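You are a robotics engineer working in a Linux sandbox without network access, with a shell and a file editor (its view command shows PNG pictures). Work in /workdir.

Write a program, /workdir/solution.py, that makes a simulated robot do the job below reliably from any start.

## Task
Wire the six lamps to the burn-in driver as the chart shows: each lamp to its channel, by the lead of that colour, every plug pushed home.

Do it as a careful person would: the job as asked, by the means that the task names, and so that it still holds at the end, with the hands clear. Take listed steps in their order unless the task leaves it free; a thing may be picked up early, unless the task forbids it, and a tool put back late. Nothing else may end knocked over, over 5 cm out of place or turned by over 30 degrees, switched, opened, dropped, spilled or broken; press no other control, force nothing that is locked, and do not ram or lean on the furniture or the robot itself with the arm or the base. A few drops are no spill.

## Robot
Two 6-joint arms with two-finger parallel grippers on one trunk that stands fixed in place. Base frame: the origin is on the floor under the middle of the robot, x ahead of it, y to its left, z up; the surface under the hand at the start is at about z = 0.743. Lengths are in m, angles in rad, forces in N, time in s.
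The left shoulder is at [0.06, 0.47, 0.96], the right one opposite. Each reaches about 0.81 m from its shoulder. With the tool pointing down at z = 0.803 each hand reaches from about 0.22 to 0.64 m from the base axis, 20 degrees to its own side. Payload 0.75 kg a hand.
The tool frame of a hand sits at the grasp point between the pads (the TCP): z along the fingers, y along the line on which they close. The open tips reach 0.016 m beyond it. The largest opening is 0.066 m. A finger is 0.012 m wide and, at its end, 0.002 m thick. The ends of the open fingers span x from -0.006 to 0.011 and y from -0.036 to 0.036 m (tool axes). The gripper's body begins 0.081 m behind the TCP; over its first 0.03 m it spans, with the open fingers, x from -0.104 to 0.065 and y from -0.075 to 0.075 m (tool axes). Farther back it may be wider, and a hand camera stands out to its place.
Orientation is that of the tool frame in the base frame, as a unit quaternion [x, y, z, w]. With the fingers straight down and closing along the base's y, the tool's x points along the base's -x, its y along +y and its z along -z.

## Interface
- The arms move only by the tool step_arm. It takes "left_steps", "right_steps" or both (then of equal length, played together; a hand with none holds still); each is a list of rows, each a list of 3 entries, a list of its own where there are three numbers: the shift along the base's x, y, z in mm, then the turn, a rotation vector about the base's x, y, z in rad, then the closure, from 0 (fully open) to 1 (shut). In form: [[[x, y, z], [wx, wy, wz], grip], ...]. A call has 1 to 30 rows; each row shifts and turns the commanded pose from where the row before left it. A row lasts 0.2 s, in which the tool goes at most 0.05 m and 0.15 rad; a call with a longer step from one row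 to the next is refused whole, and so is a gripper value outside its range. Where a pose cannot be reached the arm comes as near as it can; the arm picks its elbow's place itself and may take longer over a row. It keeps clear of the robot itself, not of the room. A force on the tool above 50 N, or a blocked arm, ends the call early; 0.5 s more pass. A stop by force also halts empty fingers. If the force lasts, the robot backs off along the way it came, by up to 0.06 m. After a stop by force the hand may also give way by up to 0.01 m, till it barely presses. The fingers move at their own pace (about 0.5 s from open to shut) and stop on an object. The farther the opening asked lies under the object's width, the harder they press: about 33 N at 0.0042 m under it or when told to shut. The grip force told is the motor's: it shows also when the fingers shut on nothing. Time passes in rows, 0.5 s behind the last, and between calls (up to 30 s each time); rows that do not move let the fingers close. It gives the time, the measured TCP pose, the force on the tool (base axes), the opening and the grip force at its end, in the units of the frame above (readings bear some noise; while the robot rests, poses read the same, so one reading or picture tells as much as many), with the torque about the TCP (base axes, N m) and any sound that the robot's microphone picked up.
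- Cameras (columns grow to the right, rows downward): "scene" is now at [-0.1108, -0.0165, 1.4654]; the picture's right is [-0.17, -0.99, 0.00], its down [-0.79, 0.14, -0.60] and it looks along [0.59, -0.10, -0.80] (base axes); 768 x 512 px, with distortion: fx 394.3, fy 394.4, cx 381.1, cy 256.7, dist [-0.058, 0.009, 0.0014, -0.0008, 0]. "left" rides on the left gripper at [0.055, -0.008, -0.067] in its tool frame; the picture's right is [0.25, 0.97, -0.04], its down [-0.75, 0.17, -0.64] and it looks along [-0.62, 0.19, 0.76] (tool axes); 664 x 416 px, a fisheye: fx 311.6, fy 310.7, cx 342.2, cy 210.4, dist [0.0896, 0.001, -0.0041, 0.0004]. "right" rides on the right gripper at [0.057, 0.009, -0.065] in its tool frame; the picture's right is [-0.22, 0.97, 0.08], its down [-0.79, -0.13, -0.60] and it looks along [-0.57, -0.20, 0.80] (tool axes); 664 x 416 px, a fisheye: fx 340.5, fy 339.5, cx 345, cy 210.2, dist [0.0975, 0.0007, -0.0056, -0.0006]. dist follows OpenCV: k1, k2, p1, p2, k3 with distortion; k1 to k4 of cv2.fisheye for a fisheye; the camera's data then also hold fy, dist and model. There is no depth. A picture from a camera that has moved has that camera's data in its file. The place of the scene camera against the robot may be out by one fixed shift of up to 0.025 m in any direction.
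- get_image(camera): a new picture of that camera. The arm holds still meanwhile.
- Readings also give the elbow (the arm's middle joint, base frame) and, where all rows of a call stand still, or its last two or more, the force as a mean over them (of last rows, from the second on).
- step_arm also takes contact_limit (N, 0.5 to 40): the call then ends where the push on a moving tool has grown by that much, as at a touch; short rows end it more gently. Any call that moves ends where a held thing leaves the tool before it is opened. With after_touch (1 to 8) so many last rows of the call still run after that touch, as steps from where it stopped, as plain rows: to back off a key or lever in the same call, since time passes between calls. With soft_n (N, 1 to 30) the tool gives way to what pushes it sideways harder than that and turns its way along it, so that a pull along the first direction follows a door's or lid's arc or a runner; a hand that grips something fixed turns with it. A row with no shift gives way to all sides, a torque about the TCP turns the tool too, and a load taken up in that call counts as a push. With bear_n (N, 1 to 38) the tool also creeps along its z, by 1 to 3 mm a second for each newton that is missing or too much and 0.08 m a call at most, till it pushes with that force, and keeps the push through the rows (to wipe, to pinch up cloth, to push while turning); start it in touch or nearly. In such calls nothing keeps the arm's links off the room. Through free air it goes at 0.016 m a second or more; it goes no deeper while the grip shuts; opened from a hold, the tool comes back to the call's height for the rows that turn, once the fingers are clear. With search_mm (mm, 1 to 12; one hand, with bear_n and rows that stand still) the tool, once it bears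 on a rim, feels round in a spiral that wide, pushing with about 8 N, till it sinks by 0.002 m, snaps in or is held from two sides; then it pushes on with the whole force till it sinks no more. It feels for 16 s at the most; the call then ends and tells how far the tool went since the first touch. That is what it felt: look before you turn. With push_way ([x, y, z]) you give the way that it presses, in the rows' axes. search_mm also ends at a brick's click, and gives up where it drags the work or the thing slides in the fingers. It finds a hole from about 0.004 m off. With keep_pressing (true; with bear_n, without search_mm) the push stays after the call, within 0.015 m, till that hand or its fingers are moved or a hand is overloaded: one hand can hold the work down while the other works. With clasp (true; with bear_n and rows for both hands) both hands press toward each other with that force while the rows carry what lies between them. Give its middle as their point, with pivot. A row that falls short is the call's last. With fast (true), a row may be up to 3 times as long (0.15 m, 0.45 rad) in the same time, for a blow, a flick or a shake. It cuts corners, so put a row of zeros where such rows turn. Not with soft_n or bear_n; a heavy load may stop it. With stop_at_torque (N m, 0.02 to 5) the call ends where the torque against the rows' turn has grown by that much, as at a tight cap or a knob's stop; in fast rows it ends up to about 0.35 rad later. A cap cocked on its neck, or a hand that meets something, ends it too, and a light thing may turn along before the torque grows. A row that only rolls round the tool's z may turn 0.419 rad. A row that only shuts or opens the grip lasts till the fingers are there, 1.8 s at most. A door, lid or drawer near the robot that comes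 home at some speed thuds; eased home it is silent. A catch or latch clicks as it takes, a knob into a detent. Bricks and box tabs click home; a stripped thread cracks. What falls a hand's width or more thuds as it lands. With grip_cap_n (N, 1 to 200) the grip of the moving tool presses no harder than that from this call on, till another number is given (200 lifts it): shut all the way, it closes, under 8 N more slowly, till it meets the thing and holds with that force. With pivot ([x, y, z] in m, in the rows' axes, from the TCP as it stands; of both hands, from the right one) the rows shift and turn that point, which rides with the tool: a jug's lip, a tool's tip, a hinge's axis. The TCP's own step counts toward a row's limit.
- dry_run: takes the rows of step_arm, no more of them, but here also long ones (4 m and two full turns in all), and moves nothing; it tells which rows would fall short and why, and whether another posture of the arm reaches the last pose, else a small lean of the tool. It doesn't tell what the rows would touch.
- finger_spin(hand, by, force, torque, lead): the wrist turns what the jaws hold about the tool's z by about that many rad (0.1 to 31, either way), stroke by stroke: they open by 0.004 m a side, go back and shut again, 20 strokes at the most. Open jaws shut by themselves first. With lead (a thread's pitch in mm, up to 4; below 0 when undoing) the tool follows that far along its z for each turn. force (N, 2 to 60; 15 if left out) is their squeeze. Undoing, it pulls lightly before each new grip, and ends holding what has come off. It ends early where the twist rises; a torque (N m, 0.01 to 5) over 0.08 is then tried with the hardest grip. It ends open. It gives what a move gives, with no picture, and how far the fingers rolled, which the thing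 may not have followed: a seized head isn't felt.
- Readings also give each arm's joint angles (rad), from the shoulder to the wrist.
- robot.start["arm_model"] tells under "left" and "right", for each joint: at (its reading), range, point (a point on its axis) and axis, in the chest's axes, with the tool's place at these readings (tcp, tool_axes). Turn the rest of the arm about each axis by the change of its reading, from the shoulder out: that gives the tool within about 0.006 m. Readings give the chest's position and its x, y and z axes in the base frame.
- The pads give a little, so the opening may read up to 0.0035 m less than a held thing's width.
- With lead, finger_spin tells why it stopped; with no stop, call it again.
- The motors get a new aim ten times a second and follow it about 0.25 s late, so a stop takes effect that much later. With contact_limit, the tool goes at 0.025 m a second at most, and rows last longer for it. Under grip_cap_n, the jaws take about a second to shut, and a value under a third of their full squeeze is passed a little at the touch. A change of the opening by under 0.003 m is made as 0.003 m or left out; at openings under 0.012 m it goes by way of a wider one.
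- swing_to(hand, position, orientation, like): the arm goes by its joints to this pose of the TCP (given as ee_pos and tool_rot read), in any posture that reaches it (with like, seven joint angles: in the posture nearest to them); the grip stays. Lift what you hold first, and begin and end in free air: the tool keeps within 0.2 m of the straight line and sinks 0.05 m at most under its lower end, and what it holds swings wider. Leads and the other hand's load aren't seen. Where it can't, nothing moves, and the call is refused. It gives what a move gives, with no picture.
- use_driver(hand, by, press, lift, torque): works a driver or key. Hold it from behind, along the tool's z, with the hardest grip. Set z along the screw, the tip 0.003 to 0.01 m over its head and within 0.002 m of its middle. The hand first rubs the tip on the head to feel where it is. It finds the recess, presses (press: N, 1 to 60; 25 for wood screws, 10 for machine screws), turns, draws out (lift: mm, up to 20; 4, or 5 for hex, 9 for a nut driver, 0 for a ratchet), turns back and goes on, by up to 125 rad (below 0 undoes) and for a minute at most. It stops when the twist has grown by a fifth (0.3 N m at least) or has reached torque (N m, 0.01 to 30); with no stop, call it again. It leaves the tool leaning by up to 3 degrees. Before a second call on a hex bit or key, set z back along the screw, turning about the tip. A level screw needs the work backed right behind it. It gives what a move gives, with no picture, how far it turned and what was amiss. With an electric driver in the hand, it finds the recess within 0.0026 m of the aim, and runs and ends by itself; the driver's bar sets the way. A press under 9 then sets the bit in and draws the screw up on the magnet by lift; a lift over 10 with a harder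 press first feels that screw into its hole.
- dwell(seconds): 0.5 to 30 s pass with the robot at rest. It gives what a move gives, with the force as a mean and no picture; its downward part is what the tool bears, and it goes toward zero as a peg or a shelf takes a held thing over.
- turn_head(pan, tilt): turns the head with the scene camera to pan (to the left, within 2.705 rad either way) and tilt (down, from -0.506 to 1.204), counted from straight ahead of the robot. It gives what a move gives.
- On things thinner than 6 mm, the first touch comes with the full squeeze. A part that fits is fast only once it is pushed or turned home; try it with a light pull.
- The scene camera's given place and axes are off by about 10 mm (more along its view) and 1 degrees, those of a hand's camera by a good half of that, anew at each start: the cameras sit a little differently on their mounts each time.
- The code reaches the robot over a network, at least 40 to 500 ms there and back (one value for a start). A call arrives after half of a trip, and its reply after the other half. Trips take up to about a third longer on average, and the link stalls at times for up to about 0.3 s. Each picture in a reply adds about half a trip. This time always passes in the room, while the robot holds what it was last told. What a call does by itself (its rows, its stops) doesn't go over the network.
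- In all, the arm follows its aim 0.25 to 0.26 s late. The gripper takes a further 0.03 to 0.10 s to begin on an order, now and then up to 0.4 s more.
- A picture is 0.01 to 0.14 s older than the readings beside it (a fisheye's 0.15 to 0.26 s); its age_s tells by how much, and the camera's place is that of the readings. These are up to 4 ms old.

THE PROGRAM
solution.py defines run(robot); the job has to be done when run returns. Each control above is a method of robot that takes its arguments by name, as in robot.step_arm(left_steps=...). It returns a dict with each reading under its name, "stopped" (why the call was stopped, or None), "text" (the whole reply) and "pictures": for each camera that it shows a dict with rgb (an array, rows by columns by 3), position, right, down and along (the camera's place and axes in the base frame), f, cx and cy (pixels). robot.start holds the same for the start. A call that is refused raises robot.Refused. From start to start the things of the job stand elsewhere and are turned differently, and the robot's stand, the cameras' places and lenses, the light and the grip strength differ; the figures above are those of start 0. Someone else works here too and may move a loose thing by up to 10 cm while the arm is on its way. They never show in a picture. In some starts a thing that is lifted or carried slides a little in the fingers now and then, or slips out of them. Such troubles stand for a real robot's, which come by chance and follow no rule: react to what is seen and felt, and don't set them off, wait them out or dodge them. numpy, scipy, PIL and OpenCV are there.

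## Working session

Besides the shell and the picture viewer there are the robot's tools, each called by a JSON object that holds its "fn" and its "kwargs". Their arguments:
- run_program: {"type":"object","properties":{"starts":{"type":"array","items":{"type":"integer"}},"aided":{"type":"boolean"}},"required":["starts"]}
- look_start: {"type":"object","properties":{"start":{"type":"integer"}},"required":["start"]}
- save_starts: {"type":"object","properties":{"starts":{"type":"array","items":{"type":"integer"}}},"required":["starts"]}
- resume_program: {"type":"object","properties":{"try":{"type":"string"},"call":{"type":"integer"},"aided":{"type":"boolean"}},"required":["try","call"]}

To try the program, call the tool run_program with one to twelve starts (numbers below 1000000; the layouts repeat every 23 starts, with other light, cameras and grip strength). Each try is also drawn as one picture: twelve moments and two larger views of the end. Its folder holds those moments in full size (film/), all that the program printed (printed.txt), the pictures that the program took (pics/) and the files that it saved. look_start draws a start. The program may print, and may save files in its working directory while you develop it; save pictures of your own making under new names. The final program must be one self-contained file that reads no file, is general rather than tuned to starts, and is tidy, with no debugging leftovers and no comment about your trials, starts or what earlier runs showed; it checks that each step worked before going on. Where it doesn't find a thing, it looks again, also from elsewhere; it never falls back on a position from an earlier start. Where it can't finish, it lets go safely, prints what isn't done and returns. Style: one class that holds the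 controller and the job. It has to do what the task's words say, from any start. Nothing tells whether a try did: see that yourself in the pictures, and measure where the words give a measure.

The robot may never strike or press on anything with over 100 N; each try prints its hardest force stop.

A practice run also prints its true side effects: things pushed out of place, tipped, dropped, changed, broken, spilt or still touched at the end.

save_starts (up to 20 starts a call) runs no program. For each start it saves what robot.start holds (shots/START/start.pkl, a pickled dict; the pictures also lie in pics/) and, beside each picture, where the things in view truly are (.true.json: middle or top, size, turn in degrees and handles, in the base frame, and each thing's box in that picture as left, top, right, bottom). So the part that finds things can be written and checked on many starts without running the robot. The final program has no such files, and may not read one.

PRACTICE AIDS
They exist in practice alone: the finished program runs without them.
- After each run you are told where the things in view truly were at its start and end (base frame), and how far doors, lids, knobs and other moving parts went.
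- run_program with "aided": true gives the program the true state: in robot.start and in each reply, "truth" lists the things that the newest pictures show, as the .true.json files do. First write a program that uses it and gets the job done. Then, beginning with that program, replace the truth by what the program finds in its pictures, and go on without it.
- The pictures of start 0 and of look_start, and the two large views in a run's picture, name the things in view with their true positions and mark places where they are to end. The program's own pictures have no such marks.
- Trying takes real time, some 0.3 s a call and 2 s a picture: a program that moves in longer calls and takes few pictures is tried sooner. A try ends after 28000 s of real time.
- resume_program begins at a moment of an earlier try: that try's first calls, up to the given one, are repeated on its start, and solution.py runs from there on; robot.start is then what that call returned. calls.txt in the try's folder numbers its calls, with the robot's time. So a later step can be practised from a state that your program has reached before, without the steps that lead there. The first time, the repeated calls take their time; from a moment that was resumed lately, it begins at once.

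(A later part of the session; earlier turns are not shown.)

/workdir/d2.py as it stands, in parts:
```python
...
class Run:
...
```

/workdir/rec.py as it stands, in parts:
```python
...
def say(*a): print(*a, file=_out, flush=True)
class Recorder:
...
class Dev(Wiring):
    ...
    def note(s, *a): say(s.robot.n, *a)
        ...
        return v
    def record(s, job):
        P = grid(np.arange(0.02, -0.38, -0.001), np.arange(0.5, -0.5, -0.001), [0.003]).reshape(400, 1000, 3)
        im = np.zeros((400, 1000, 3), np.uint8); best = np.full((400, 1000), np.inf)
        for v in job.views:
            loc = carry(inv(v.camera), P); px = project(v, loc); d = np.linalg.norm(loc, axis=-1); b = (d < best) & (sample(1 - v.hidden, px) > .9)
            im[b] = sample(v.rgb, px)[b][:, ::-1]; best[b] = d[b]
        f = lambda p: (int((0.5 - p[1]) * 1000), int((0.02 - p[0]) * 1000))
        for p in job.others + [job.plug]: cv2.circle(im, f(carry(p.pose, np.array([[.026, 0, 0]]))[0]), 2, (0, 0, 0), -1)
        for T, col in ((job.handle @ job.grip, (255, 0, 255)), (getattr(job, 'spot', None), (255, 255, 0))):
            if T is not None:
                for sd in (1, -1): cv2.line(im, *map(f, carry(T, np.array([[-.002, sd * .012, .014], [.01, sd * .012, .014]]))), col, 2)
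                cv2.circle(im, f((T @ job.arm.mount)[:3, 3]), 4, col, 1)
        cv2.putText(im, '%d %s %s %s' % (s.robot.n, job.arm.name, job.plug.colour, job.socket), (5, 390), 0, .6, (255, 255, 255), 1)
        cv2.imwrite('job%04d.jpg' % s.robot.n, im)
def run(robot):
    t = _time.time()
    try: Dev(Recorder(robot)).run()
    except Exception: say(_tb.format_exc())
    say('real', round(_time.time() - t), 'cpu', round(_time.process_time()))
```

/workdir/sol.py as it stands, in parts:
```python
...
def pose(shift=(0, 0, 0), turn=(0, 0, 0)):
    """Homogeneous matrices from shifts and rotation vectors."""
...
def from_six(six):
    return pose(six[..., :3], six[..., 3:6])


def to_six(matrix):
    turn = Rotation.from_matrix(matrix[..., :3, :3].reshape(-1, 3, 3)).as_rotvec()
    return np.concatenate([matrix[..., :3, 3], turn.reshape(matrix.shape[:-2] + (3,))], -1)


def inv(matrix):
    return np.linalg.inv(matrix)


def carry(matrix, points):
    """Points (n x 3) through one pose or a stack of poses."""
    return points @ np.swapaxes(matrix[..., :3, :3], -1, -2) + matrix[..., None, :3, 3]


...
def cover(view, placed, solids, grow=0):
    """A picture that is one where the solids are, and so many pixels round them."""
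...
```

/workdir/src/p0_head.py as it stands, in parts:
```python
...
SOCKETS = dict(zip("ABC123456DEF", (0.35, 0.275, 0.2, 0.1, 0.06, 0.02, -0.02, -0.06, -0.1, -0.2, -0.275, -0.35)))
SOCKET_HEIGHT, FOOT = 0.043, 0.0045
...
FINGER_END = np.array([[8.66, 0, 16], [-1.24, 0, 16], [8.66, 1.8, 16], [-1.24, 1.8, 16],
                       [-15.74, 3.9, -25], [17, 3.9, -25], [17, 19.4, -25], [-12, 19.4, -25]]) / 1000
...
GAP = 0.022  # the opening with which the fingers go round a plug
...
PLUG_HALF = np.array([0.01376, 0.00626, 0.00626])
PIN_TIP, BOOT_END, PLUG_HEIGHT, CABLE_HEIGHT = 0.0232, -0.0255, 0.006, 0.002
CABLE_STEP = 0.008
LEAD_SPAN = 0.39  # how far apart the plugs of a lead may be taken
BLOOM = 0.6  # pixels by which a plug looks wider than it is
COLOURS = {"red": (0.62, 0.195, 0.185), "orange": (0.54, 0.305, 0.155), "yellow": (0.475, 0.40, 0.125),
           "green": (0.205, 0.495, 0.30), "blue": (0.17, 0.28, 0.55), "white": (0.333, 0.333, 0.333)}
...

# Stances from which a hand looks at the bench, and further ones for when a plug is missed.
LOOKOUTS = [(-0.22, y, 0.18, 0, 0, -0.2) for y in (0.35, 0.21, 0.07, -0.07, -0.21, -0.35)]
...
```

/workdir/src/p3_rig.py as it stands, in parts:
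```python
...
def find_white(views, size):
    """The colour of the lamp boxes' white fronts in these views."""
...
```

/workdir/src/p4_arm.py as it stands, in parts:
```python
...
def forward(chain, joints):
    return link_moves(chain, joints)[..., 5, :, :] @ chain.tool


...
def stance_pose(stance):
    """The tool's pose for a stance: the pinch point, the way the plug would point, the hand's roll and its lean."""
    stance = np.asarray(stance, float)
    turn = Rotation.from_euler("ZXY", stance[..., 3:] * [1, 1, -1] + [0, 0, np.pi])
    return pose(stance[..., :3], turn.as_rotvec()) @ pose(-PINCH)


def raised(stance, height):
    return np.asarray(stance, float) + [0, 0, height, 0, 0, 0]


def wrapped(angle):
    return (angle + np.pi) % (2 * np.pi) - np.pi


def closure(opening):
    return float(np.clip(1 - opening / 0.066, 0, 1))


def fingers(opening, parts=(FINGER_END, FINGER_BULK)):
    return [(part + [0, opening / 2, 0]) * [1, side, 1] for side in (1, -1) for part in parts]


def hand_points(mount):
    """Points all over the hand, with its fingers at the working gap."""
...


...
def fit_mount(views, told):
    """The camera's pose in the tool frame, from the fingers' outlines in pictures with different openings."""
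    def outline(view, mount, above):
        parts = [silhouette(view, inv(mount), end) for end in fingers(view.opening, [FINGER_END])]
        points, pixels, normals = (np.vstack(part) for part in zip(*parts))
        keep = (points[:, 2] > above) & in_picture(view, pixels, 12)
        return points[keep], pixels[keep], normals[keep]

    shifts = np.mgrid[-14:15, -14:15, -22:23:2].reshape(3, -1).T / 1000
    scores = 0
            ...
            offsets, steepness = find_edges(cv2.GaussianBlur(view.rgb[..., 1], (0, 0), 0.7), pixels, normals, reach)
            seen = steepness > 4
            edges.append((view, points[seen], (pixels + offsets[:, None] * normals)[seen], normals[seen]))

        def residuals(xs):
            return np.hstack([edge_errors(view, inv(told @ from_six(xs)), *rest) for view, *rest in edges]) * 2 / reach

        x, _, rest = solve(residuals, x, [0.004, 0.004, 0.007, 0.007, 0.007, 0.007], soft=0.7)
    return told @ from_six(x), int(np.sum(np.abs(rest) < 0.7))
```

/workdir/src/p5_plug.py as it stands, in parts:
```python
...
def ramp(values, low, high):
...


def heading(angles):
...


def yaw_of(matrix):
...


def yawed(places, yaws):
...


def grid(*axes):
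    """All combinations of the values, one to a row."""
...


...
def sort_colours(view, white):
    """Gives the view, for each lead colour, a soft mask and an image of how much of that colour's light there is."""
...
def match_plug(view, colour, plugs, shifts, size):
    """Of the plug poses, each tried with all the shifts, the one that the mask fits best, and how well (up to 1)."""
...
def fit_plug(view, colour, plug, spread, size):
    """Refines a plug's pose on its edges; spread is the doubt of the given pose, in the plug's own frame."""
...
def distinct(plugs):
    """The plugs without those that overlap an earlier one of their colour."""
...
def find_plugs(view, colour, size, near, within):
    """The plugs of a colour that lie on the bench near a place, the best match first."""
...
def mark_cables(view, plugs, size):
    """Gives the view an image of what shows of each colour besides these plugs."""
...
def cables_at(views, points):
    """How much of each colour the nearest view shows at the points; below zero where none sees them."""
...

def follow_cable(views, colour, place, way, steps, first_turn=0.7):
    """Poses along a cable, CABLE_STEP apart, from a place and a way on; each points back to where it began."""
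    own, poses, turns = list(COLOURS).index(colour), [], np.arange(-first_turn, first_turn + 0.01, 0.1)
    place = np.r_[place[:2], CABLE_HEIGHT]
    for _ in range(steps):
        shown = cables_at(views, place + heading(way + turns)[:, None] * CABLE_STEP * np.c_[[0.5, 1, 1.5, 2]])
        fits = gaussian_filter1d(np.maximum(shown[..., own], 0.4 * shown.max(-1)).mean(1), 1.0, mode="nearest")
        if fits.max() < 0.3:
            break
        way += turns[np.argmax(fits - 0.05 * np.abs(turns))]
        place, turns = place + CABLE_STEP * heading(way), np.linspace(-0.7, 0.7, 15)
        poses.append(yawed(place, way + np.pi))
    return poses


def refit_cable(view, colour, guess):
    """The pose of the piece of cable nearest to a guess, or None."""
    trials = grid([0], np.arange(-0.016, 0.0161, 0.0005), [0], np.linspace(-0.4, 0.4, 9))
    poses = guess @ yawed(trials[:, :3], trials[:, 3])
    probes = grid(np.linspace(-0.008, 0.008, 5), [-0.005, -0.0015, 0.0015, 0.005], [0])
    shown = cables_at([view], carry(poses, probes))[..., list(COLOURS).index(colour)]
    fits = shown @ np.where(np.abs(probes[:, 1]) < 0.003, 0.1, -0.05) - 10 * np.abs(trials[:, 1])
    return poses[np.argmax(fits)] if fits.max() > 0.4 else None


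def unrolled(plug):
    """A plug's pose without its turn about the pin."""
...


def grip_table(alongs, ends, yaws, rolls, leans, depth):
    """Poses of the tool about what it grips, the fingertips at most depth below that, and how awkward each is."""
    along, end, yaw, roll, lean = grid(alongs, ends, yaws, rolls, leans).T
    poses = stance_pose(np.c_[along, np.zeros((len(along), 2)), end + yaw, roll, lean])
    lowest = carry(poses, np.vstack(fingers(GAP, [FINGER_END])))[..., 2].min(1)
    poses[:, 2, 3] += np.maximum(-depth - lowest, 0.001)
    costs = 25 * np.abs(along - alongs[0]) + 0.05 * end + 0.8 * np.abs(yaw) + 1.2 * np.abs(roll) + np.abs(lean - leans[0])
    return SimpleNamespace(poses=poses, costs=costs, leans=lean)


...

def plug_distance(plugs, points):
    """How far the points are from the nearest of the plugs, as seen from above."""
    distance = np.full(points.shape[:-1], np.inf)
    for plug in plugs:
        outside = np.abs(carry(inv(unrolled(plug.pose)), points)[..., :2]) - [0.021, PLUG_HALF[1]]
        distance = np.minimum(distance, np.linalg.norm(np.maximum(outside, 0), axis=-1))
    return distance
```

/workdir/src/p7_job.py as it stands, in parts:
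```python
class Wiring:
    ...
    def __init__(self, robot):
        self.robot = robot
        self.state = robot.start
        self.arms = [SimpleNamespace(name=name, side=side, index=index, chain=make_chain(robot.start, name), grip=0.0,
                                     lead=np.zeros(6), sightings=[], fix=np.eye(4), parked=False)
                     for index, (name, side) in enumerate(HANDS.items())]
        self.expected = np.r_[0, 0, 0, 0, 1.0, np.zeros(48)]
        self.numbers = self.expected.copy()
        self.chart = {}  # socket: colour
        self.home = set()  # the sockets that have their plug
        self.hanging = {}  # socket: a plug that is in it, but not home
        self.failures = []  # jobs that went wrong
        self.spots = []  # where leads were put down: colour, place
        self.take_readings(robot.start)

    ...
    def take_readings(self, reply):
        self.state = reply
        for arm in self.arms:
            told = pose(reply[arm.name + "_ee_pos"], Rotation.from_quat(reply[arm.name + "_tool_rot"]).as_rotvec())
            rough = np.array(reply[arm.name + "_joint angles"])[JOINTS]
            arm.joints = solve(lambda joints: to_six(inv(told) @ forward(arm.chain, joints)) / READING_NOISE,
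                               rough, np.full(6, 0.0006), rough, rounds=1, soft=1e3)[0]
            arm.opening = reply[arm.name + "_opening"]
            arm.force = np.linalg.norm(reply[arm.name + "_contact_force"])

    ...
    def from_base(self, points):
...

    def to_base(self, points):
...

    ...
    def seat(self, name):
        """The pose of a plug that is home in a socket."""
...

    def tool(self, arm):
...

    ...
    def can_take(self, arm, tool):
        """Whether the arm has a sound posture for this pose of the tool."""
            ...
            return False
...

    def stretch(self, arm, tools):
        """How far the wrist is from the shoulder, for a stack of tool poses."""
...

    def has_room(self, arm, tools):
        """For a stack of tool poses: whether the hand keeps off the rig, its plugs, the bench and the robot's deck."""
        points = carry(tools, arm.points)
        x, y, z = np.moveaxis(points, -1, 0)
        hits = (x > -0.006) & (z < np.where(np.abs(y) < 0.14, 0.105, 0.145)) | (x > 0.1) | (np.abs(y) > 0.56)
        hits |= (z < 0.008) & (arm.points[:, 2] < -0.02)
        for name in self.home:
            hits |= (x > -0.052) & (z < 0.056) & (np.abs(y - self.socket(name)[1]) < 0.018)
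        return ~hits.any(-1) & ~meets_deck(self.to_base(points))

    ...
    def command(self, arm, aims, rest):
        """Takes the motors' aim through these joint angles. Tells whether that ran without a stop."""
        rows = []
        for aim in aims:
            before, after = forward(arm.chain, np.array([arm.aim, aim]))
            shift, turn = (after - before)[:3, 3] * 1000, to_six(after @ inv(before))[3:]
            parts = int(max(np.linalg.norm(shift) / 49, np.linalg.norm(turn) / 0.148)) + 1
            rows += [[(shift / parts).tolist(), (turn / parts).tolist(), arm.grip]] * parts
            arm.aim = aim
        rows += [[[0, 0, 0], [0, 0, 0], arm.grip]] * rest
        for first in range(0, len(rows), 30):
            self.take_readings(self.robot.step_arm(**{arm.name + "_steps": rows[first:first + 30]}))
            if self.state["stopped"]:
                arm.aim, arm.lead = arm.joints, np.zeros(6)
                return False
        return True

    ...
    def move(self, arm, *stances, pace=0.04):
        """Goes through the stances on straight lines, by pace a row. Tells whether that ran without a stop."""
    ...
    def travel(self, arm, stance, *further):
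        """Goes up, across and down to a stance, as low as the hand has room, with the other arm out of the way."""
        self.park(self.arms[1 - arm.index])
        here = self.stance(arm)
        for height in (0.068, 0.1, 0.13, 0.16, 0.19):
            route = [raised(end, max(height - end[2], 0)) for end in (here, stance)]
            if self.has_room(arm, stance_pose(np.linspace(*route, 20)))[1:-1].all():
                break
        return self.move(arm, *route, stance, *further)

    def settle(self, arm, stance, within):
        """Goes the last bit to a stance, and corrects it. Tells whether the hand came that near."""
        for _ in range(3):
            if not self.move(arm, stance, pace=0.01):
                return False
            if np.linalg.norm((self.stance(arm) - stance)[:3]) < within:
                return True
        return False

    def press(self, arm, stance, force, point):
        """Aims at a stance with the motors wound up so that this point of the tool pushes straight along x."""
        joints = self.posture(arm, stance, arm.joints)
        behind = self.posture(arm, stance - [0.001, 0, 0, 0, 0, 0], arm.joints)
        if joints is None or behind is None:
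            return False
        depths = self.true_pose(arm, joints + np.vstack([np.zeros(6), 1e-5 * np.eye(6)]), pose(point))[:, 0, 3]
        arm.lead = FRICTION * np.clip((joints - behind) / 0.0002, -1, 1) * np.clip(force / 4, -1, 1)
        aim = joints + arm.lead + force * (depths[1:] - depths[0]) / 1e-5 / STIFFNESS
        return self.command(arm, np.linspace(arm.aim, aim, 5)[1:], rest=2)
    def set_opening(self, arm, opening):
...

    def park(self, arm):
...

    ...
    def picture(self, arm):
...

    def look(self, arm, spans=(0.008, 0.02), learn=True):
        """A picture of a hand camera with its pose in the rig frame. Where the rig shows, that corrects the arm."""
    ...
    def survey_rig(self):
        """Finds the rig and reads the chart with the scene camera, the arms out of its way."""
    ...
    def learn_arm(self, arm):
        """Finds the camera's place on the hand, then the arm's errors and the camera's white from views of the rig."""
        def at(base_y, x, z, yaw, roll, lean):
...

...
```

View /workdir/v/a.png

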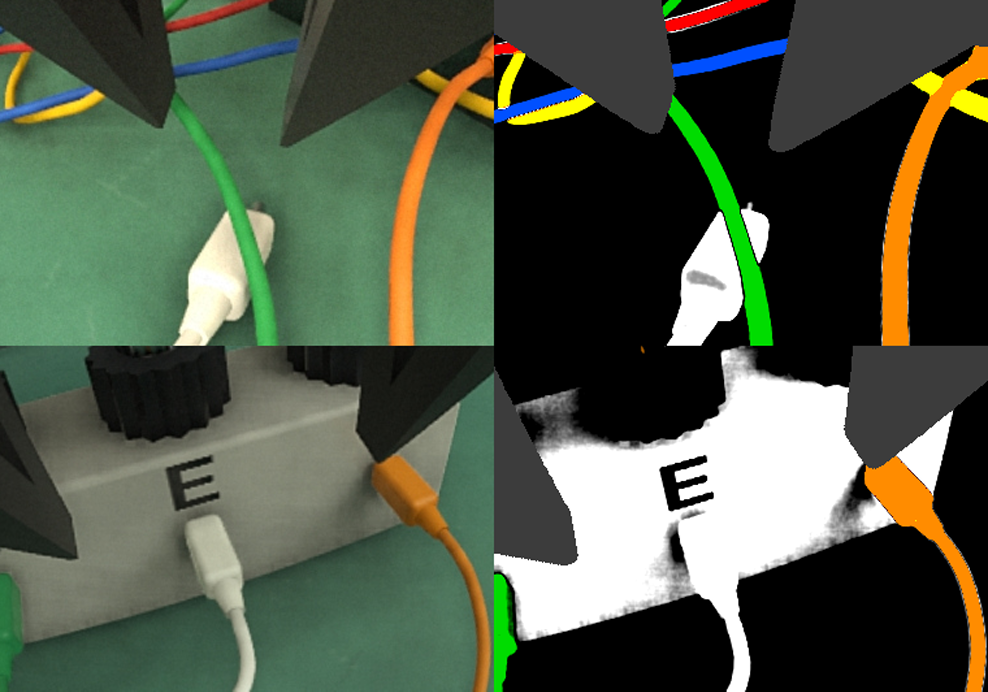

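```bash
cd /workdir && cp -r src src_013 && python3 - <<'E'
import re
def sub(path,old,new,count=1):
    s=open(path).read(); assert old in s,(path,old); open(path,'w').write(s.replace(old,new,count))
def cut(path,start,end,new):
    s=open(path).read(); a=s.index(start); b=s.index(end,a) if end else len(s); open(path,'w').write(s[:a]+new+s[b:])
p='src/p0_head.py'
sub(p,"LEAD_SPAN = 0.39  # how far apart the plugs of a lead may be taken\n","LEAD_LENGTH = 0.49\n")
cut(p,"# Stances from which a hand",None,'''# The hand's x, z and lean for a row of views of the bench: the usual one, and two for a closer look.
LOOKOUTS = ((-0.25, 0.17, -0.36), (-0.16, 0.13, -0.15), (-0.3, 0.14, -0.55))
''')
p='src/p5_plug.py'
cut(p,"def follow_cable","def refit_cable",'''def follow_cable(views, colour, place, way, first_turn=0.7):
    """Poses along a cable, CABLE_STEP apart, from a place and a way on; each points back to where it began."""
    own, poses, turns = list(COLOURS).index(colour), [], np.arange(-first_turn, first_turn + 0.01, 0.1)
    place, sure = np.r_[place[:2], CABLE_HEIGHT], 0
    while len(poses) < min(sure + 5, LEAD_LENGTH / CABLE_STEP):
        shown = cables_at(views, place + heading(way + turns)[:, None] * CABLE_STEP * np.c_[[0.5, 1, 1.5, 2]])
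        fits = gaussian_filter1d(np.maximum(shown[..., own], 0.4 * shown.max(-1)).mean(1), 1.0, mode="nearest")
        best = np.argmax(fits - 0.05 * np.abs(turns))
        way += turns[best]
        place, turns = place + CABLE_STEP * heading(way), np.linspace(-0.9, 0.9, 19)
        poses.append(yawed(place, way + np.pi))
        sure = len(poses) if shown[best, 1, own] > 0.4 else sure
    return poses[:sure]


def cable_end(views, colour, known):
    """A stand-in for a plug that isn't seen, where its cable runs out farthest from the known places; or None."""
    shown = cables_at(views, BENCH)[:, list(COLOURS).index(colour)]
    start = BENCH[np.argmax(shown - np.linalg.norm((BENCH - BENCH.mean(0)) * [2, 0.5, 0], axis=1))]
    there = follow_cable(views, colour, start, 0.0, np.pi)
    back = there and follow_cable(views, colour, start, yaw_of(there[0]))
    if len(there) + len(back) < 5:
        return None
    end = max(there[-1:] + back[-1:], key=lambda end: min((np.linalg.norm(end[:3, 3] - at) for at in known), default=0))
    plug = end @ yawed([BOOT_END, 0, 0], np.pi)
    return SimpleNamespace(colour=colour, pose=plug, place=plug[:3, 3], score=0, socket=None)


''')
cut(p,"def grip_table","def plug_distance",'''def grip_table(alongs, ends, yaws, rolls, leans, depth, gap=GAP):
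    """Poses of the tool about what it grips, the fingertips at most depth below that, and how awkward each is."""
    along, end, yaw, roll, lean = grid(alongs, ends, yaws, rolls, leans).T
    poses = stance_pose(np.c_[along, np.zeros((len(along), 2)), end + yaw, roll, lean])
    lowest = carry(poses, np.vstack(fingers(gap, [FINGER_END])))[..., 2].min(1)
    poses[:, 2, 3] += np.maximum(-depth - lowest, 0.001)
    costs = np.abs(np.c_[along - alongs[0], end, yaw, roll, lean - leans[0]]) @ [25, 0.05, 0.8, 1.2, 1]
    return SimpleNamespace(poses=poses, costs=costs, leans=lean, gap=gap)


BENCH = grid(np.arange(-0.34, -0.01, 0.003), np.arange(-0.48, 0.48, 0.003), [CABLE_HEIGHT])
FIRM_LEANS = (0.38, 0.47, 0.56)
FIRM_GRIPS = grip_table([-0.002, -0.007, 0.002], [0], [0], [0, -0.2, 0.2], FIRM_LEANS, 0.0055)
SOCKET_GRIPS = grip_table([-0.003], [0], [0], [0, -0.25, 0.25, -0.45, 0.45], FIRM_LEANS[:1], 1)
BODY_GRIPS = grip_table([-0.002, -0.009, 0.007], [0, np.pi], [0, -0.3, 0.3], [0, -0.2, 0.2, -0.35, 0.35],
                        [0.3, 0.1, -0.1, 0.5], 0.0055)
CABLE_GRIPS = grip_table([0], [0, np.pi], [0, -0.35, 0.35, -0.65, 0.65], [0, -0.15, 0.15], [0.25, 0.05, -0.15, 0.45],
                         CABLE_HEIGHT, 0.017)


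def clutter(views, colour, plugged, others, tools, gap):
    """For a stack of tool poses: how surely the fingers would land on, or close round, something else (0 to 1).

    Leads of the plugged colours hang in the air near the rig, so there they are looked for above the bench, too.
    """
    probes = grid([-0.003, 0.0037, 0.0105], np.array([-1, -0.75, -0.35, 0.35, 0.75, 1]) * (gap / 2 + 0.0015), [0.014])
    points = carry(tools, probes)
    shown = cables_at(views, points)
    shown[:, np.abs(probes[:, 1]) < 0.008, list(COLOURS).index(colour)] = 0
    blocked = np.maximum(ramp(shown.max((1, 2)), 0.35, 0.85), ramp(plug_distance(others, points).min(1), 0.003, 0))
    rise = SOCKET_HEIGHT * ramp(points[..., :1], -0.16, -0.05) * [0, 0, 1]
    above = cables_at(views, np.hstack([points + share * rise for share in (0.25, 0.5, 0.75)]))
    above *= [other in plugged and other != colour for other in COLOURS]
    return np.maximum(blocked, 0.45 * ramp(above.sum(2).mean(1), 0, 0.06))


''')
p='src/p7_job.py'
sub(p,'''        self.failures = []''','''        self.unsure = set()  # the sockets that have to be looked at
        self.snapped = False
        self.failures = []''')
sub(p,'''        self.state = reply
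        for arm''','''        self.stopped = reply.get("stopped")
        self.snapped |= "snap" in str(reply.get("heard"))
        if "pop" in str(reply.get("heard")):
            self.unsure |= self.home
        for arm''')
sub(p,"        self.state = robot.start\n","")
sub(p,'if self.state["stopped"]:','if self.stopped:')
sub(p,'''        for name in self.home:
            hits |=''','''        for name in self.home:
            hits |=''')
cut(p,"        self.park(self.arms[1 - arm.index])\n        self.move(arm, at(0.2",None,'''        self.park(self.arms[1 - arm.index])
        mounts = []
        for stance in (at(0.2, -0.24, 0.18, 0, 0, -0.1), at(0.3, -0.26, 0.16, 0, 0, -0.4), at(0.1, -0.2, 0.2, 0, 0, 0.2)):
            self.move(arm, stance)
            views = []
            for opening in (0.016, 0.038, 0.066):
                self.set_opening(arm, opening)
                views.append(self.picture(arm))
            mounts.append(fit_mount(views, inv(forward(arm.chain, arm.joints)) @ views[-1].told))
            self.note("mount", round(mounts[-1][1], 2))
            if mounts[-1][1] > 0.4:
                break
        arm.mount, _ = max(mounts, key=lambda mount: mount[1])
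        arm.points = hand_points(arm.mount)
        views = []
        for stance in (at(0.17, -0.14, 0.13, 0, 0, 0.35), at(0.28, -0.1, 0.08, 0, 0, 0.3),
                       at(0.05, -0.085, 0.07, 0, -0.3, 0.45), at(0.1, -0.16, 0.07, -0.9, 0, 0.45),
                       at(0.2, -0.2, 0.09, 0.6, 0, 0.3), at(0.12, -0.11, 0.1, 0, 0, 0.4),
                       at(0.24, -0.13, 0.1, -0.4, 0, 0.4), at(0.33, -0.12, 0.09, 0.3, 0, 0.4)):
            if len(arm.sightings) < 5:
                self.move(arm, stance)
                views.append(self.look(arm, spans=(0.021, 0.05) if arm.sightings else (0.05,)))
        arm.white = find_white(views, self.size)
        self.note("sightings", [v.sighting and v.sighting.marks for v in views])
        return len(arm.sightings) >= 3
''')
sub('src/p4_arm.py',"    return told @ from_six(x), int(np.sum(np.abs(rest) < 0.7))","""    mount = told @ from_six(x)
    return mount, np.sum(np.abs(rest) < 0.7) / sum(len(outline(view, mount, -0.022)[0]) for view in views)""")
sub('src/p4_arm.py','''"""The camera's pose in the tool frame, from the fingers' outlines in pictures with different openings."""''','''"""The camera's pose in the tool frame, from the fingers' outlines at several openings, and the share that fits."""''')
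E
cat > src/p8_plan.py <<'E'

    # ------------------------------------------------------------ finding the leads

    def sockets_of(self, colour):
        return [name for name in self.chart if self.chart[name] == colour]

    def empty_sockets(self, colour):
        return [name for name in self.sockets_of(colour) if name not in self.home and name not in self.hanging]

    def plugged_colours(self):
        return [colour for colour in COLOURS if len(self.empty_sockets(colour)) < 2]

    def survey(self, x, z, lean):
        """A row of views across the bench, with the loose plugs and the cables that they show."""
        views = []
        for arm in sorted(self.arms, key=lambda arm: arm.parked):
            inner, outer = self.from_base([[0.33, 0.04 * arm.side, 0.8]])[0, 1], 0.36 * arm.side
            row = np.linspace(inner, outer, int(abs(outer - inner) / z) + 2)
            arm.grip = 0.0
            for y in row[::-1] if arm.parked else row:
                self.travel(arm, [x, y, z, 0, 0, lean])
                view = self.look(arm, spans=())
                sort_colours(view, arm.white)
                view.plugs = [plug for colour in COLOURS if self.empty_sockets(colour)
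                              for plug in find_plugs(view, colour, self.size, np.array([x + 0.08, y]), 0.23)]
                mark_cables(view, [plug for plug in view.plugs if plug.score > 0.6], self.size)
                views.append(view)
        return views

    def loose_plugs(self, views, guess):
        """The best seen plugs of each colour, as many as are not in a socket; with guess, a stand-in for a missed one."""
        seen = distinct(sorted((plug for view in views for plug in view.plugs if abs(plug.place[1]) < 0.52),
                               key=lambda plug: np.linalg.norm(plug.place - plug.eye) - plug.score))
        plugs = []
        for colour in COLOURS:
            empty = self.empty_sockets(colour)
            own = [plug for plug in seen if plug.colour == colour][:len(empty)]
            if guess and len(own) < len(empty):
                known = [self.socket(name) for name in self.sockets_of(colour) if name not in empty]
                own += filter(None, [cable_end(views, colour, known + [plug.place for plug in own])])
            plugs += own
        return plugs

    def inspect(self, arm, name):
        """Looks whether a socket is empty, has its plug home or has it hanging in it."""
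        arm.grip, y = 0.0, self.socket(name)[1]
        self.travel(arm, [-0.035, y, 0.1, 0, 0, 0.12] if name.isalpha() else [-0.035, y, 0.09, 0, -0.3 * arm.side, 0.38])
        view = self.look(arm)
        sort_colours(view, arm.white)
        out, droop, yaw = np.vstack([grid([-0.002, 0, 0.002], [0], [0]),
                                     grid([0.004, 0.007], [0, 0.15, 0.3, 0.45], [-0.25, 0, 0.25])]).T
        plugs = pose(self.socket(name), np.c_[0 * out, -droop, yaw]) @ pose(np.outer(out + PLUG_HALF[0] * self.size, [-1, 0, 0]))
        _, plug = match_plug(view, self.chart[name], plugs, grid([0], [-0.001, 0, 0.001], [0]), self.size)
        plug = fit_plug(view, self.chart[name], plug, [0.002, 0.001, 0.0003, 0.2, 0.02, 0.05], self.size)
        short = np.linalg.norm((plug.place - self.seat(name)[:3, 3])[::2])
        self.note("inspect", name, round(plug.score, 2), to_six(inv(self.seat(name)) @ plug.pose) * 1000, bool(view.sighting))
        self.unsure.discard(name)
        self.home.discard(name)
        self.hanging.pop(name, None)
        if plug.score > 0.3 and short < (0.0022 if view.sighting else 0.004):
            self.home.add(name)
        elif plug.score > 0.45:
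            plug.socket, self.hanging[name] = name, plug

    def inspect_unsure(self):
        for arm in sorted(self.arms, key=lambda arm: arm.parked):
            for name in sorted(self.unsure, key=lambda name: SOCKETS[name] * arm.side, reverse=arm.parked):
                if min(arm.reach[name].values()) < np.inf:
                    self.inspect(arm, name)

    # ------------------------------------------------------------ choosing what to do next

    def best_roll(self, arm, socket, grip, most):
        """How awkward it is to push a plug home in this grip, stretching so far at most, and with which roll.

        A stretched arm reads its joints' friction as a large force, and is stopped before it has pushed hard enough.
        """
        rolls = -arm.side * np.linspace(0, 0.5, 6)
        tools = self.seat(socket) @ pose(turn=np.outer(rolls, [1, 0, 0])) @ grip
        stretches = self.stretch(arm, tools)
        costs = 0.5 * np.abs(rolls) + 15 * np.maximum(stretches - 0.53, 0)
        return next(((costs[i], rolls[i]) for i in np.argsort(costs) if stretches[i] < most and self.can_take(arm, tools[i])),
                    (np.inf, None))

    def learn_reach(self, arm):
        """For each socket and lean of the grip, how awkward it is for the arm; infinite where it doesn't reach."""
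        arm.reach = {name: {lean: self.best_roll(arm, name, stance_pose([0, 0, 0, 0, 0, lean]), 0.57)[0]
                            for lean in FIRM_LEANS} for name in SOCKETS}

    def socket_costs(self, arm, socket, others):
        """For each firm grip, what speaks against this arm filling the socket now: its reach, pushes that failed,
        and the other plugs on which the lead might come to lie."""
        y = self.socket(socket)[1]
        toward = np.sign(sum(self.socket(name)[1] - y for name in self.sockets_of(self.chart[socket])))
        buried = sum(ramp(plug.place[0], -0.17, -0.08) for plug in others if -0.05 < (plug.place[1] - y) * toward < 0.12)
        failed = sum(job.arm is arm and job.socket == socket and job.pushed for job in self.failures)
        return np.array([arm.reach[socket][lean] for lean in FIRM_GRIPS.leans]) + 1.5 * buried + 0.8 * failed

    def offers(self, views, arm, plug, others, handle, grips, costs, socket=None, along=0.0):
        """The few best jobs in which this arm takes a lead at the handle, so far along from its plug."""
        tools = handle @ grips.poses
        usable = np.flatnonzero((self.stretch(arm, tools) < 0.595) & np.isfinite(costs + grips.costs))
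        usable = usable[self.has_room(arm, tools[usable])]
        if not len(usable):
            return []
        tools, costs, tried = tools[usable], (costs + grips.costs)[usable], np.zeros(len(usable))
        blocked = clutter(views, plug.colour, self.plugged_colours(), others, tools, grips.gap) * (plug.socket is None)
        for job in self.failures:
            near = np.exp(-np.sum((job.planned - handle)[:3, 3] ** 2) / 0.015 ** 2) * (job.plug.colour == plug.colour)
            alike = np.exp(-np.sum((job.planned @ job.grip - tools)[:, :3, :3] ** 2, (1, 2)) / 0.2)
            tried += near * (0.5 + 0.4 * alike + 0.6 * (job.socket == socket))
        costs += (6 if along else 3.5) * blocked + tried + 0.1 * arm.parked + 8 * np.maximum(self.stretch(arm, tools) - 0.56, 0)
        return [SimpleNamespace(arm=arm, plug=plug, others=others, views=views, planned=handle, handle=handle,
                                grip=grips.poses[usable[i]], gap=grips.gap, socket=socket, along=along, cost=costs[i],
                                tolerance=blocked[i] + 0.5 + 0.2 * tried[i], pushed=False) for i in np.argsort(costs)[:12]]

    def offers_for(self, views, plug, others):
        """Jobs that plug this plug in, and jobs that only move it to where that can be done."""
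        body = unrolled(plug.pose)
        if plug.socket:
            return [job for arm in self.arms for job in self.offers(
                views, arm, plug, [], body, SOCKET_GRIPS, self.socket_costs(arm, plug.socket, []).min(), plug.socket)]
        cost = -2 * plug.place[0] + 3 * max(0.8 - plug.score, 0)
        urgency = ramp(plug.place[0], -0.14, -0.06)
        moves = [colour == plug.colour for colour, _ in self.spots]
        fills = [(arm, socket, self.socket_costs(arm, socket, others))
                 for arm in self.arms for socket in self.empty_sockets(plug.colour)]
        moving = cost + 1.0 + 0.25 * sum(moves) + (1 - 0.9 * urgency) * min(costs.min() for _, _, costs in fills)
        jobs = []
        if plug.score:
            for arm, socket, costs in fills:
                jobs += self.offers(views, arm, plug, others, body, FIRM_GRIPS, costs + cost - 0.5 * any(moves[-1:]), socket)
            for arm in self.arms:
                jobs += self.offers(views, arm, plug, others, body, BODY_GRIPS, moving)
        boot = carry(body, np.array([[BOOT_END * self.size, 0, 0]]))[0]
        for step, handle in enumerate(follow_cable(views, plug.colour, boot, yaw_of(body) + np.pi)):
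            along = (step + 1) * CABLE_STEP - BOOT_END
            if jobs and min(job.cost for job in jobs) < moving + 8 * along - 0.5:
                break
            for arm in self.arms:
                jobs += self.offers(views, arm, plug, others, handle, CABLE_GRIPS, moving + 0.5 + 8 * along, None, along)
        # Plugs near the rig go before leads hang over them, and of those the most awkward first.
        head_start = urgency * (1 + 1.2 * min([job.cost for job in jobs] + [4]))
        for job in jobs:
            job.cost -= head_start
        return jobs

    def find_spot(self, job):
        """Where the tool can put the lead down so that its plug lies free, in reach of an arm that can plug it in."""
        colour = job.plug.colour
        trials = grid(np.arange(-0.33, -0.09, 0.012), np.arange(-0.42, 0.43, 0.012),
                      [CABLE_HEIGHT if job.along else PLUG_HEIGHT], [0, -0.5, 0.5, -1, 1])
        places, yaws = trials[:, :3], trials[:, 3]
        costs = 0.3 * np.abs(yaws) + 3 * np.abs(np.linalg.norm(places - job.handle[:3, 3], axis=1) - 0.05)
        if job.along < 0.07:  # the plug is lifted along
            plugs = yawed(places + job.along * heading(yaws), yaws)
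        else:  # it is dragged once the cable is taut
            back = job.plug.place - places
            way = np.arctan2(back[:, 1], back[:, 0])
            plugs = yawed(places + heading(way) * np.minimum(np.linalg.norm(back, axis=1), job.along)[:, None], way)
            yaws = yaws + way
            costs += 8 * np.abs(places[:, 0] + 0.24)
        foreign = np.delete(cables_at(job.views, BENCH), list(COLOURS).index(colour), 1).max(1)
        taken = KDTree(np.vstack([BENCH[(foreign > 0.4) | (foreign < 0)], np.zeros(3)]))
        axes = carry(plugs, grid([-0.015, 0, 0.012], [0], [0]))
        room = np.minimum(taken.query(axes)[0], plug_distance(job.others, axes)).min(1)
        stretches = [self.stretch(arm, plugs @ FIRM_GRIPS.poses[0]) for arm in self.arms]
        costs += np.min([3 * ramp(stretches[arm.index], 0.5, 0.6) ** 2 + 5 * np.maximum(stretches[arm.index] - 0.6, 0)
                         + self.socket_costs(arm, name, []).min()
                         for arm in self.arms for name in self.sockets_of(colour) if name not in self.home], 0)
        costs += 3 * ramp(room, 0.04, 0.005) ** 2 + 0.25 * np.abs(wrapped(yaws - yaw_of(job.handle)))
        costs += 40 * np.maximum(plugs[:, 0, 3] + 0.16, 0) + 40 * np.maximum(0.29 - self.to_base(plugs[:, :3, 3])[:, 0], 0)
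        for other, place in self.spots:
            costs += (other == colour) * ramp(np.linalg.norm(places - place, axis=1), 0.06, 0)
        tools = yawed(places, yaws) @ job.grip
        usable = self.stretch(job.arm, tools) < 0.58
        for name in self.home.intersection(self.sockets_of(colour)):
            span = max(0.8 * (LEAD_LENGTH - job.along), np.linalg.norm(job.handle[:3, 3] - self.socket(name)))
            usable &= np.linalg.norm(places - self.socket(name), axis=1) < span
        tools = tools[usable][np.argsort(costs[usable])[:1000]]
        return next((tool for tool in tools[self.has_room(job.arm, tools)][:100] if self.can_take(job.arm, tool)), None)

    def choose_job(self):
        """Looks at the bench more and more closely, till there is a job that is good enough."""
        views = []
        for lookout, limit in zip(LOOKOUTS, (5, 5, np.inf)):
            views += self.survey(*lookout)
            plugs = self.loose_plugs(views, guess=limit == np.inf)
            self.note("plugs", *(f"{p.colour[0]}{p.score * 100:.0f}({p.place[0] * 1000:.0f},{p.place[1] * 1000:.0f},{yaw_of(p.pose):.1f})" for p in plugs), "missing", 12 - len(plugs) - len(self.home) - len(self.hanging))
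            jobs = [job for plug in plugs + list(self.hanging.values())
                    for job in self.offers_for(views, plug, [other for other in plugs if other is not plug])]
            for job in sorted(jobs, key=lambda job: job.cost)[:100]:
                if job.cost < limit and self.can_take(job.arm, job.handle @ job.grip):
                    job.spot = None if job.socket else self.find_spot(job)
                    if job.socket or job.spot is not None:
                        return job
        return None

    # ------------------------------------------------------------ handling the leads

    def refit(self, job):
        """Finds the job's handle anew from close by. Tells whether it can still be taken as planned."""
        arm, colour = job.arm, job.plug.colour
        view = self.look(arm)
        sort_colours(view, arm.white)
        if job.along:
            mark_cables(view, [], self.size)
            handle = refit_cable(view, colour, job.handle)
        else:
            sight = job.plug.eye - job.plug.place
            shifts = grid(range(-8, 9), range(-8, 9), [-3, 0, 3, 8, 14]) @ [[1, 0, 0], [0, 1, 0], sight / sight[2]] * 0.0015
            (score, plug), (reverse_score, reverse) = (
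                match_plug(view, colour, job.handle @ yawed(np.zeros(3), end + np.linspace(-0.3, 0.3, 5)), shifts, self.size)
                for end in (0, np.pi))
            flipped = reverse_score > score + 0.15
            plug = fit_plug(view, colour, reverse if flipped else plug, [0.003, 0.003, 0.003, 0.15, 0.08, 0.2], self.size)
            mark_cables(view, [plug], self.size)
            handle = unrolled(plug.pose) @ yawed(np.zeros(3), np.pi * flipped)
            self.note("   refit", round(plug.score, 2), round(score - reverse_score, 2), to_six(inv(job.handle) @ plug.pose) * 1000)
            if plug.score < 0.5 or flipped and job.socket:
                return False
            job.plug = plug
        if handle is None:
            return False
        job.handle = handle
        grips = pose(grid([0, -0.003, 0.003], [0], [0])) @ job.grip
        blocked = clutter([view], colour, [], [], handle @ grips, job.gap) + [0, 0.1, 0.15]
        blocked[~self.has_room(arm, pose([-0.003, 0, 0.003]) @ handle @ grips)] = np.inf
        job.grip = grips[np.argmin(blocked)]
        self.note("   blocked", blocked, round(job.tolerance, 2))
        return blocked.min() < job.tolerance

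    def holds(self, job):
        """Whether the opening tells of a single cable, of the plug squarely between the pads, or at least of a plug."""
        if job.along:
            return 0.0006 < job.arm.opening < 0.0038
        return abs(job.arm.opening - 0.0119 * self.size) < (0.0012 if job.socket else 0.007)

    def pick(self, job):
        """Takes the lead at the job's handle. Tells whether it is in the fingers."""
        arm = job.arm
        arm.grip = closure(job.gap)
        if not self.travel(arm, raised(self.stance(arm, job.handle @ job.grip), 0.052)):
            return False
        for height, within in ((0.022, 0.008), (0, 0.0025)):
            if not (job.plug.socket or self.refit(job)):
                return False
            if not self.settle(arm, raised(self.stance(arm, job.handle @ job.grip), height), within):
                return False
        if job.along:  # a cable is gripped with the fingertips just on the bench
            self.move(arm, raised(self.stance(arm), -0.005), pace=0.01)
            self.move(arm, raised(self.stance(arm), 0.0002), pace=0.01)
        job.held = inv(self.tool(arm)) @ job.handle
        self.set_opening(arm, 0)
        self.note("   shut", arm.opening)
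        return self.holds(job)

    def check_hold(self, job):
        """Looks where the hand is and how the plug sits in it. Tells whether it can be plugged in like that."""
        arm, colour = job.arm, job.plug.colour
        view = self.look(arm)
        sort_colours(view, arm.white)
        near_finger = fingers(arm.opening, [FINGER_END])[int(arm.mount[1, 3] < 0)]
        view.camera, view.hidden = arm.mount, cover(view, inv(arm.mount), [near_finger], 2)
        lean = np.arctan2(job.held[2, 0], -job.held[0, 0])
        squared = pose(job.held[:3, 3] * [1, 0, 1], [0, np.pi + lean, 0])
        _, slid = match_plug(view, colour, squared @ pose(turn=grid([0], np.linspace(-0.48, 0.48, 13), [0])),
                             grid(range(-12, 13), [0], range(-8, 9)) * 0.001, self.size)
        stayed, slid = (fit_plug(view, colour, plug, [0.002, 0.001, 0.002, 0.01, pitch, 0.02], self.size)
                        for plug, pitch in ((squared, 0.01), (slid, 0.05)))
        plug = slid if slid.score > stayed.score + 0.1 else stayed
        job.held = plug.pose
        along, _, above, _, _, lean = self.stance(arm, inv(job.held))
        self.note("   held", round(stayed.score, 2), round(slid.score, 2), self.stance(arm, inv(job.held)) * 1000, view.sighting and view.sighting.marks, arm.opening)
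        return self.holds(job) and plug.score > 0.35 and -0.012 < along < 0.005 and above < 0.0045 and 0.28 < lean < 0.68

    def pin(self, job):
        """The tip of the held plug's pin, from the mouth of its socket."""
        return carry(self.tool(job.arm) @ job.held, np.array([[PIN_TIP * self.size, 0, 0]]))[0] - self.socket(job.socket)

    def aim(self, job, depth):
        """The stance that has the held plug's pin so deep in its socket."""
        plug = pose(self.socket(job.socket) + [depth - PIN_TIP * self.size, 0, 0], [job.roll, 0, 0])
        return self.stance(job.arm, plug @ inv(job.held))

    def push_home(self, job):
        """Pushes harder and harder till the plug snaps in, seats it and eases off. Tells whether it is home."""
        def push(force):
            return self.press(arm, self.aim(job, self.pin(job)[0] + 0.001), force, tip)

        arm, tip = job.arm, carry(job.held, np.array([[PIN_TIP * self.size, 0, 0]]))[0]
        self.snapped, job.pushed = False, True
        self.note("   pin", self.pin(job) * 1000, "roll", round(job.roll, 2), "stretch", round(float(self.stretch(arm, self.tool(arm))), 3))
        for force in range(4, 37, 4):
            pressed = push(force)
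            self.note("   push", force, round(self.pin(job)[0] * 1000, 1), round(arm.force), self.snapped)
            if self.snapped or not pressed or force >= 20 and self.pin(job)[0] < 0.0015:
                break
        if self.snapped and pressed and arm.force < 44:
            pressed = push(min(force, 20))
            self.note("   seat", round(self.pin(job)[0] * 1000, 1), round(arm.force))
        deep = force >= 20 and self.pin(job)[0] > 0.0075 * self.size
        for easing in (min(force, 10), 2) if pressed else ():
            self.press(arm, self.stance(arm), easing, tip)
        return self.snapped or deep

    def plug_in(self, job):
        """Takes the held plug to its socket and pushes it home. Tells whether that worked."""
        arm = job.arm
        if job.plug.socket:
            job.roll = self.stance(arm)[4]
            return self.move(arm, self.aim(job, self.pin(job)[0]), pace=0.01) and self.push_home(job)
        if not self.move(arm, raised(self.stance(arm), 0.045)) or not self.check_hold(job):
            return False
        _, job.roll = self.best_roll(arm, job.socket, inv(job.held), 0.595)
        if job.roll is None or not self.travel(arm, self.aim(job, -0.036), self.aim(job, -0.026)):
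            return False
        for _ in range(4):
            for depths in ([-0.013], [-0.006, 0.0005]):
                if not self.check_hold(job) or not all(self.move(arm, self.aim(job, depth), pace=0.005) for depth in depths):
                    return False
            if np.linalg.norm(self.pin(job)[1:]) < 0.002 and self.push_home(job):
                return True
            self.note("   AGAIN", self.pin(job) * 1000)
            self.move(arm, self.aim(job, -0.026), pace=0.01)
        return False

    def let_go(self, arm):
        """Opens the fingers and lifts them clear."""
        self.set_opening(arm, GAP)
        stance = self.stance(arm)
        self.move(arm, raised(stance, 0.02), raised(stance, max(0.085 - stance[2], 0.02)))

    def put_down(self, job):
        """Lays the held lead down on the job's spot. Tells whether it got there."""
        stance = self.stance(job.arm, job.spot)
        self.spots.append((job.plug.colour, stance[:3]))
        return self.travel(job.arm, raised(stance, 0.015)) and self.move(job.arm, raised(stance, 0.001), pace=0.01)

    def do(self, job):
        arm = job.arm
        done = self.pick(job)
        if done and job.socket:
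            done = self.plug_in(job)
            if not done and not job.plug.socket and arm.opening > 0.001:
                spot = self.find_spot(job)
                job.spot = job.handle @ job.grip if spot is None else spot
                self.put_down(job)
            self.unsure.add(job.socket)
        elif done:
            done = self.put_down(job)
        self.let_go(arm)
        self.unsure.update(self.hanging)
        if not done:
            self.failures.append(job)
        self.note("done" if done else "FAILED")

    def wire(self):
        """Does one job after another, till a last look at every socket finds all plugs home."""
        for arm in self.arms:
            self.learn_reach(arm)
        for _ in range(60):
            job = self.choose_job()
            if not job:
                return
            self.record(job)
            self.do(job)
            self.inspect_unsure()
            if len(self.home) == len(SOCKETS):
                self.unsure.update(SOCKETS)
                self.inspect_unsure()
            if len(self.home) == len(SOCKETS):
                return

    def run(self):
        try:
            if self.survey_rig() and all(self.learn_arm(arm) for arm in self.arms[::-1]):
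                self.wire()
        except self.robot.Refused as refusal:
            print("The robot refused a call:", refusal)
            for arm in self.arms:
                if not arm.parked:
                    self.let_go(arm)
        for arm in self.arms:
            self.park(arm)
        missing = sorted(set(SOCKETS) - self.home)
        print("Not done: no plug is home in " + ", ".join(missing) if missing else "All twelve plugs are home.")
E
python3 - <<'E'
s=open('/workdir/rec.py').read()
s=s.replace("""    def record(s, job):
""","""    def record(s, job):
        s.note("JOB", job.arm.name, job.plug.colour, job.socket, round(job.along, 3), round(job.cost, 2), round(job.tolerance, 2), (s.stance(job.arm, job.handle @ job.grip) * 1000).astype(int), job.spot is not None and (s.stance(job.arm, job.spot)[[0, 1, 3]] * 1000).astype(int))
""")
s=s.replace("""    try: Dev(Recorder(robot)).run()
    except Exception: say(_tb.format_exc())
""","""    d = Dev(Recorder(robot))
    try: d.run()
    except Exception: say(_tb.format_exc())
    d.note("END", sorted(set(SOCKETS) - d.home), len(d.failures), len(d.spots))
""")
open('/workdir/rec.py','w').write(s)
E
sh build.sh; export OMP_NUM_THREADS=1 OPENBLAS_NUM_THREADS=1
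cat > t36.py <<'E'
from d2 import *
r=Run(sys.argv[1])
for span in sys.argv[2:]:
    cs=[c for part in span.split(',') for lo,hi in [map(int,part.split('-'))] for c in r.looks if lo<=c<=hi]
    j=r.job(cs[-1]); t=time.time()
    def survey(x,z,lean):
        V=[r.view(c) for c in cs]
        for v in V:
            v.plugs=[p for c in COLOURS if j.empty_sockets(c) for p in find_plugs(v,c,j.size,np.array([v.camera[0,3]+0.1,v.camera[1,3]]),0.23)]
            mark_cables(v,[p for p in v.plugs if p.score>.6],j.size)
        return V
    j.survey=survey
    of=j.offers_for
    def spy(v,p,o):
        J=of(v,p,o); b=J and min(J,key=lambda k:k.cost); print('  ',p.colour,(p.place[:2]*1000).round(),b and (b.arm.name,b.socket,round(b.along,3),round(float(b.cost),2),round(float(b.tolerance),2))); return J
    j.offers_for=spy
    job=j.choose_job()
    if job: print("JOB", job.arm.name, job.plug.colour, job.socket, round(job.along, 3), (j.stance(job.arm, job.handle @ job.grip) * 1000).astype(int), job.spot is not None and (j.stance(job.arm, job.spot)[[0, 1, 3]] * 1000).astype(int),round(time.time()-t,1))
print({a.name:{n:round(float(min(c.values())),2) for n,c in a.reach.items()} for a in j.arms})
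E
python3 t36.py 013_start0 130-142 467-473 576-588; python3 t36.py 013_start20 523-535
```

```text
plugs r98(-85,77,-2.2) r96(-19,120,-1.6) o98(-284,-79,1.6) y96(-251,162,-1.3) g98(-110,-74,1.2) g99(-73,-54,1.6) b100(-251,32,-1.9) w96(-55,-212,1.2) w96(-12,-189,1.6) missing 0
   red [-85.  77.] ('left', None, 0.0, -0.4, 0.5)
   red [-19. 120.] ('left', None, 0.217, -1.71, 0.5)
   orange [-284.  -79.] ('right', '4', 0.0, 3.31, 0.5)
   yellow [-251.  162.] ('left', None, 0.0, 4.14, 0.5)
   green [-110.  -74.] ('right', None, 0.0, 1.4, 0.5)
   green [-73. -54.] ('right', None, 0.0, -0.87, 0.5)
   blue [-251.   32.] ('left', '3', 0.0, 3.91, 0.5)
   white [ -55. -212.] ('right', None, 0.0, -1.34, 0.5)
   white [ -12. -189.] ('right', None, 0.298, -1.37, 0.5)
plugs missing 1
plugs missing 1Traceback (most recent call last):
  File "/workdir/t36.py", line 17, in <module>
    job=j.choose_job()
  File "/workdir/sol.py", line 1285, in choose_job
    job.spot = None if job.socket else self.find_spot(job)
                                       ~~~~~~~~~~~~~~^^^^^
  File "/workdir/sol.py", line 1254, in find_spot
    foreign = np.delete(cables_at(job.views, BENCH), list(COLOURS).index(colour), 1).max(1)
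                        ~~~~~~~~~^^^^^^^^^^^^^^^^^^
  File "/workdir/sol.py", line 682, in cables_at
    better = (distance < nearest) & (sample(1 - view.hidden, pixels) > 0.9)
                                     ~~~~~~^^^^^^^^^^^^^^^^^^^^^^^^^
  File "/workdir/sol.py", line 167, in sample
    return cv2.remap(image, grid, None, cv2.INTER_LINEAR).reshape(pixels.shape[:-1] + image.shape[2:])
           ~~~~~~~~~^^^^^^^^^^^^^^^^^^^^^^^^^^^^^^^^^^^^^
cv2.error: OpenCV(4.12.0) /io/opencv/modules/imgproc/src/imgwarp.cpp:1713: error: (-215:Assertion failed) dst.cols < SHRT_MAX && dst.rows < SHRT_MAX && src.cols < SHRT_MAX && src.rows < SHRT_MAX in function 'remap'

Traceback (most recent call last):
  File "/workdir/t36.py", line 17, in <module>
    job=j.choose_job()
  File "/workdir/sol.py", line 1279, in choose_job
    plugs = self.loose_plugs(views, guess=limit == np.inf)
  File "/workdir/sol.py", line 1131, in loose_plugs
    own += filter(None, [cable_end(views, colour, known + [plug.place for plug in own])])
                         ~~~~~~~~~^^^^^^^^^^^^^^^^^^^^^^^^^^^^^^^^^^^^^^^^^^^^^^^^^^^^^
  File "/workdir/sol.py", line 704, in cable_end
    shown = cables_at(views, BENCH)[:, list(COLOURS).index(colour)]
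            ~~~~~~~~~^^^^^^^^^^^^^^
  File "/workdir/sol.py", line 682, in cables_at
    better = (distance < nearest) & (sample(1 - view.hidden, pixels) > 0.9)
                                     ~~~~~~^^^^^^^^^^^^^^^^^^^^^^^^^
  File "/workdir/sol.py", line 167, in sample
    return cv2.remap(image, grid, None, cv2.INTER_LINEAR).reshape(pixels.shape[:-1] + image.shape[2:])
           ~~~~~~~~~^^^^^^^^^^^^^^^^^^^^^^^^^^^^^^^^^^^^^
cv2.error: OpenCV(4.12.0) /io/opencv/modules/imgproc/src/imgwarp.cpp:1713: error: (-215:Assertion failed) dst.cols < SHRT_MAX && dst.rows < SHRT_MAX && src.cols < SHRT_MAX && src.rows < SHRT_MAX in function 'remap'
```

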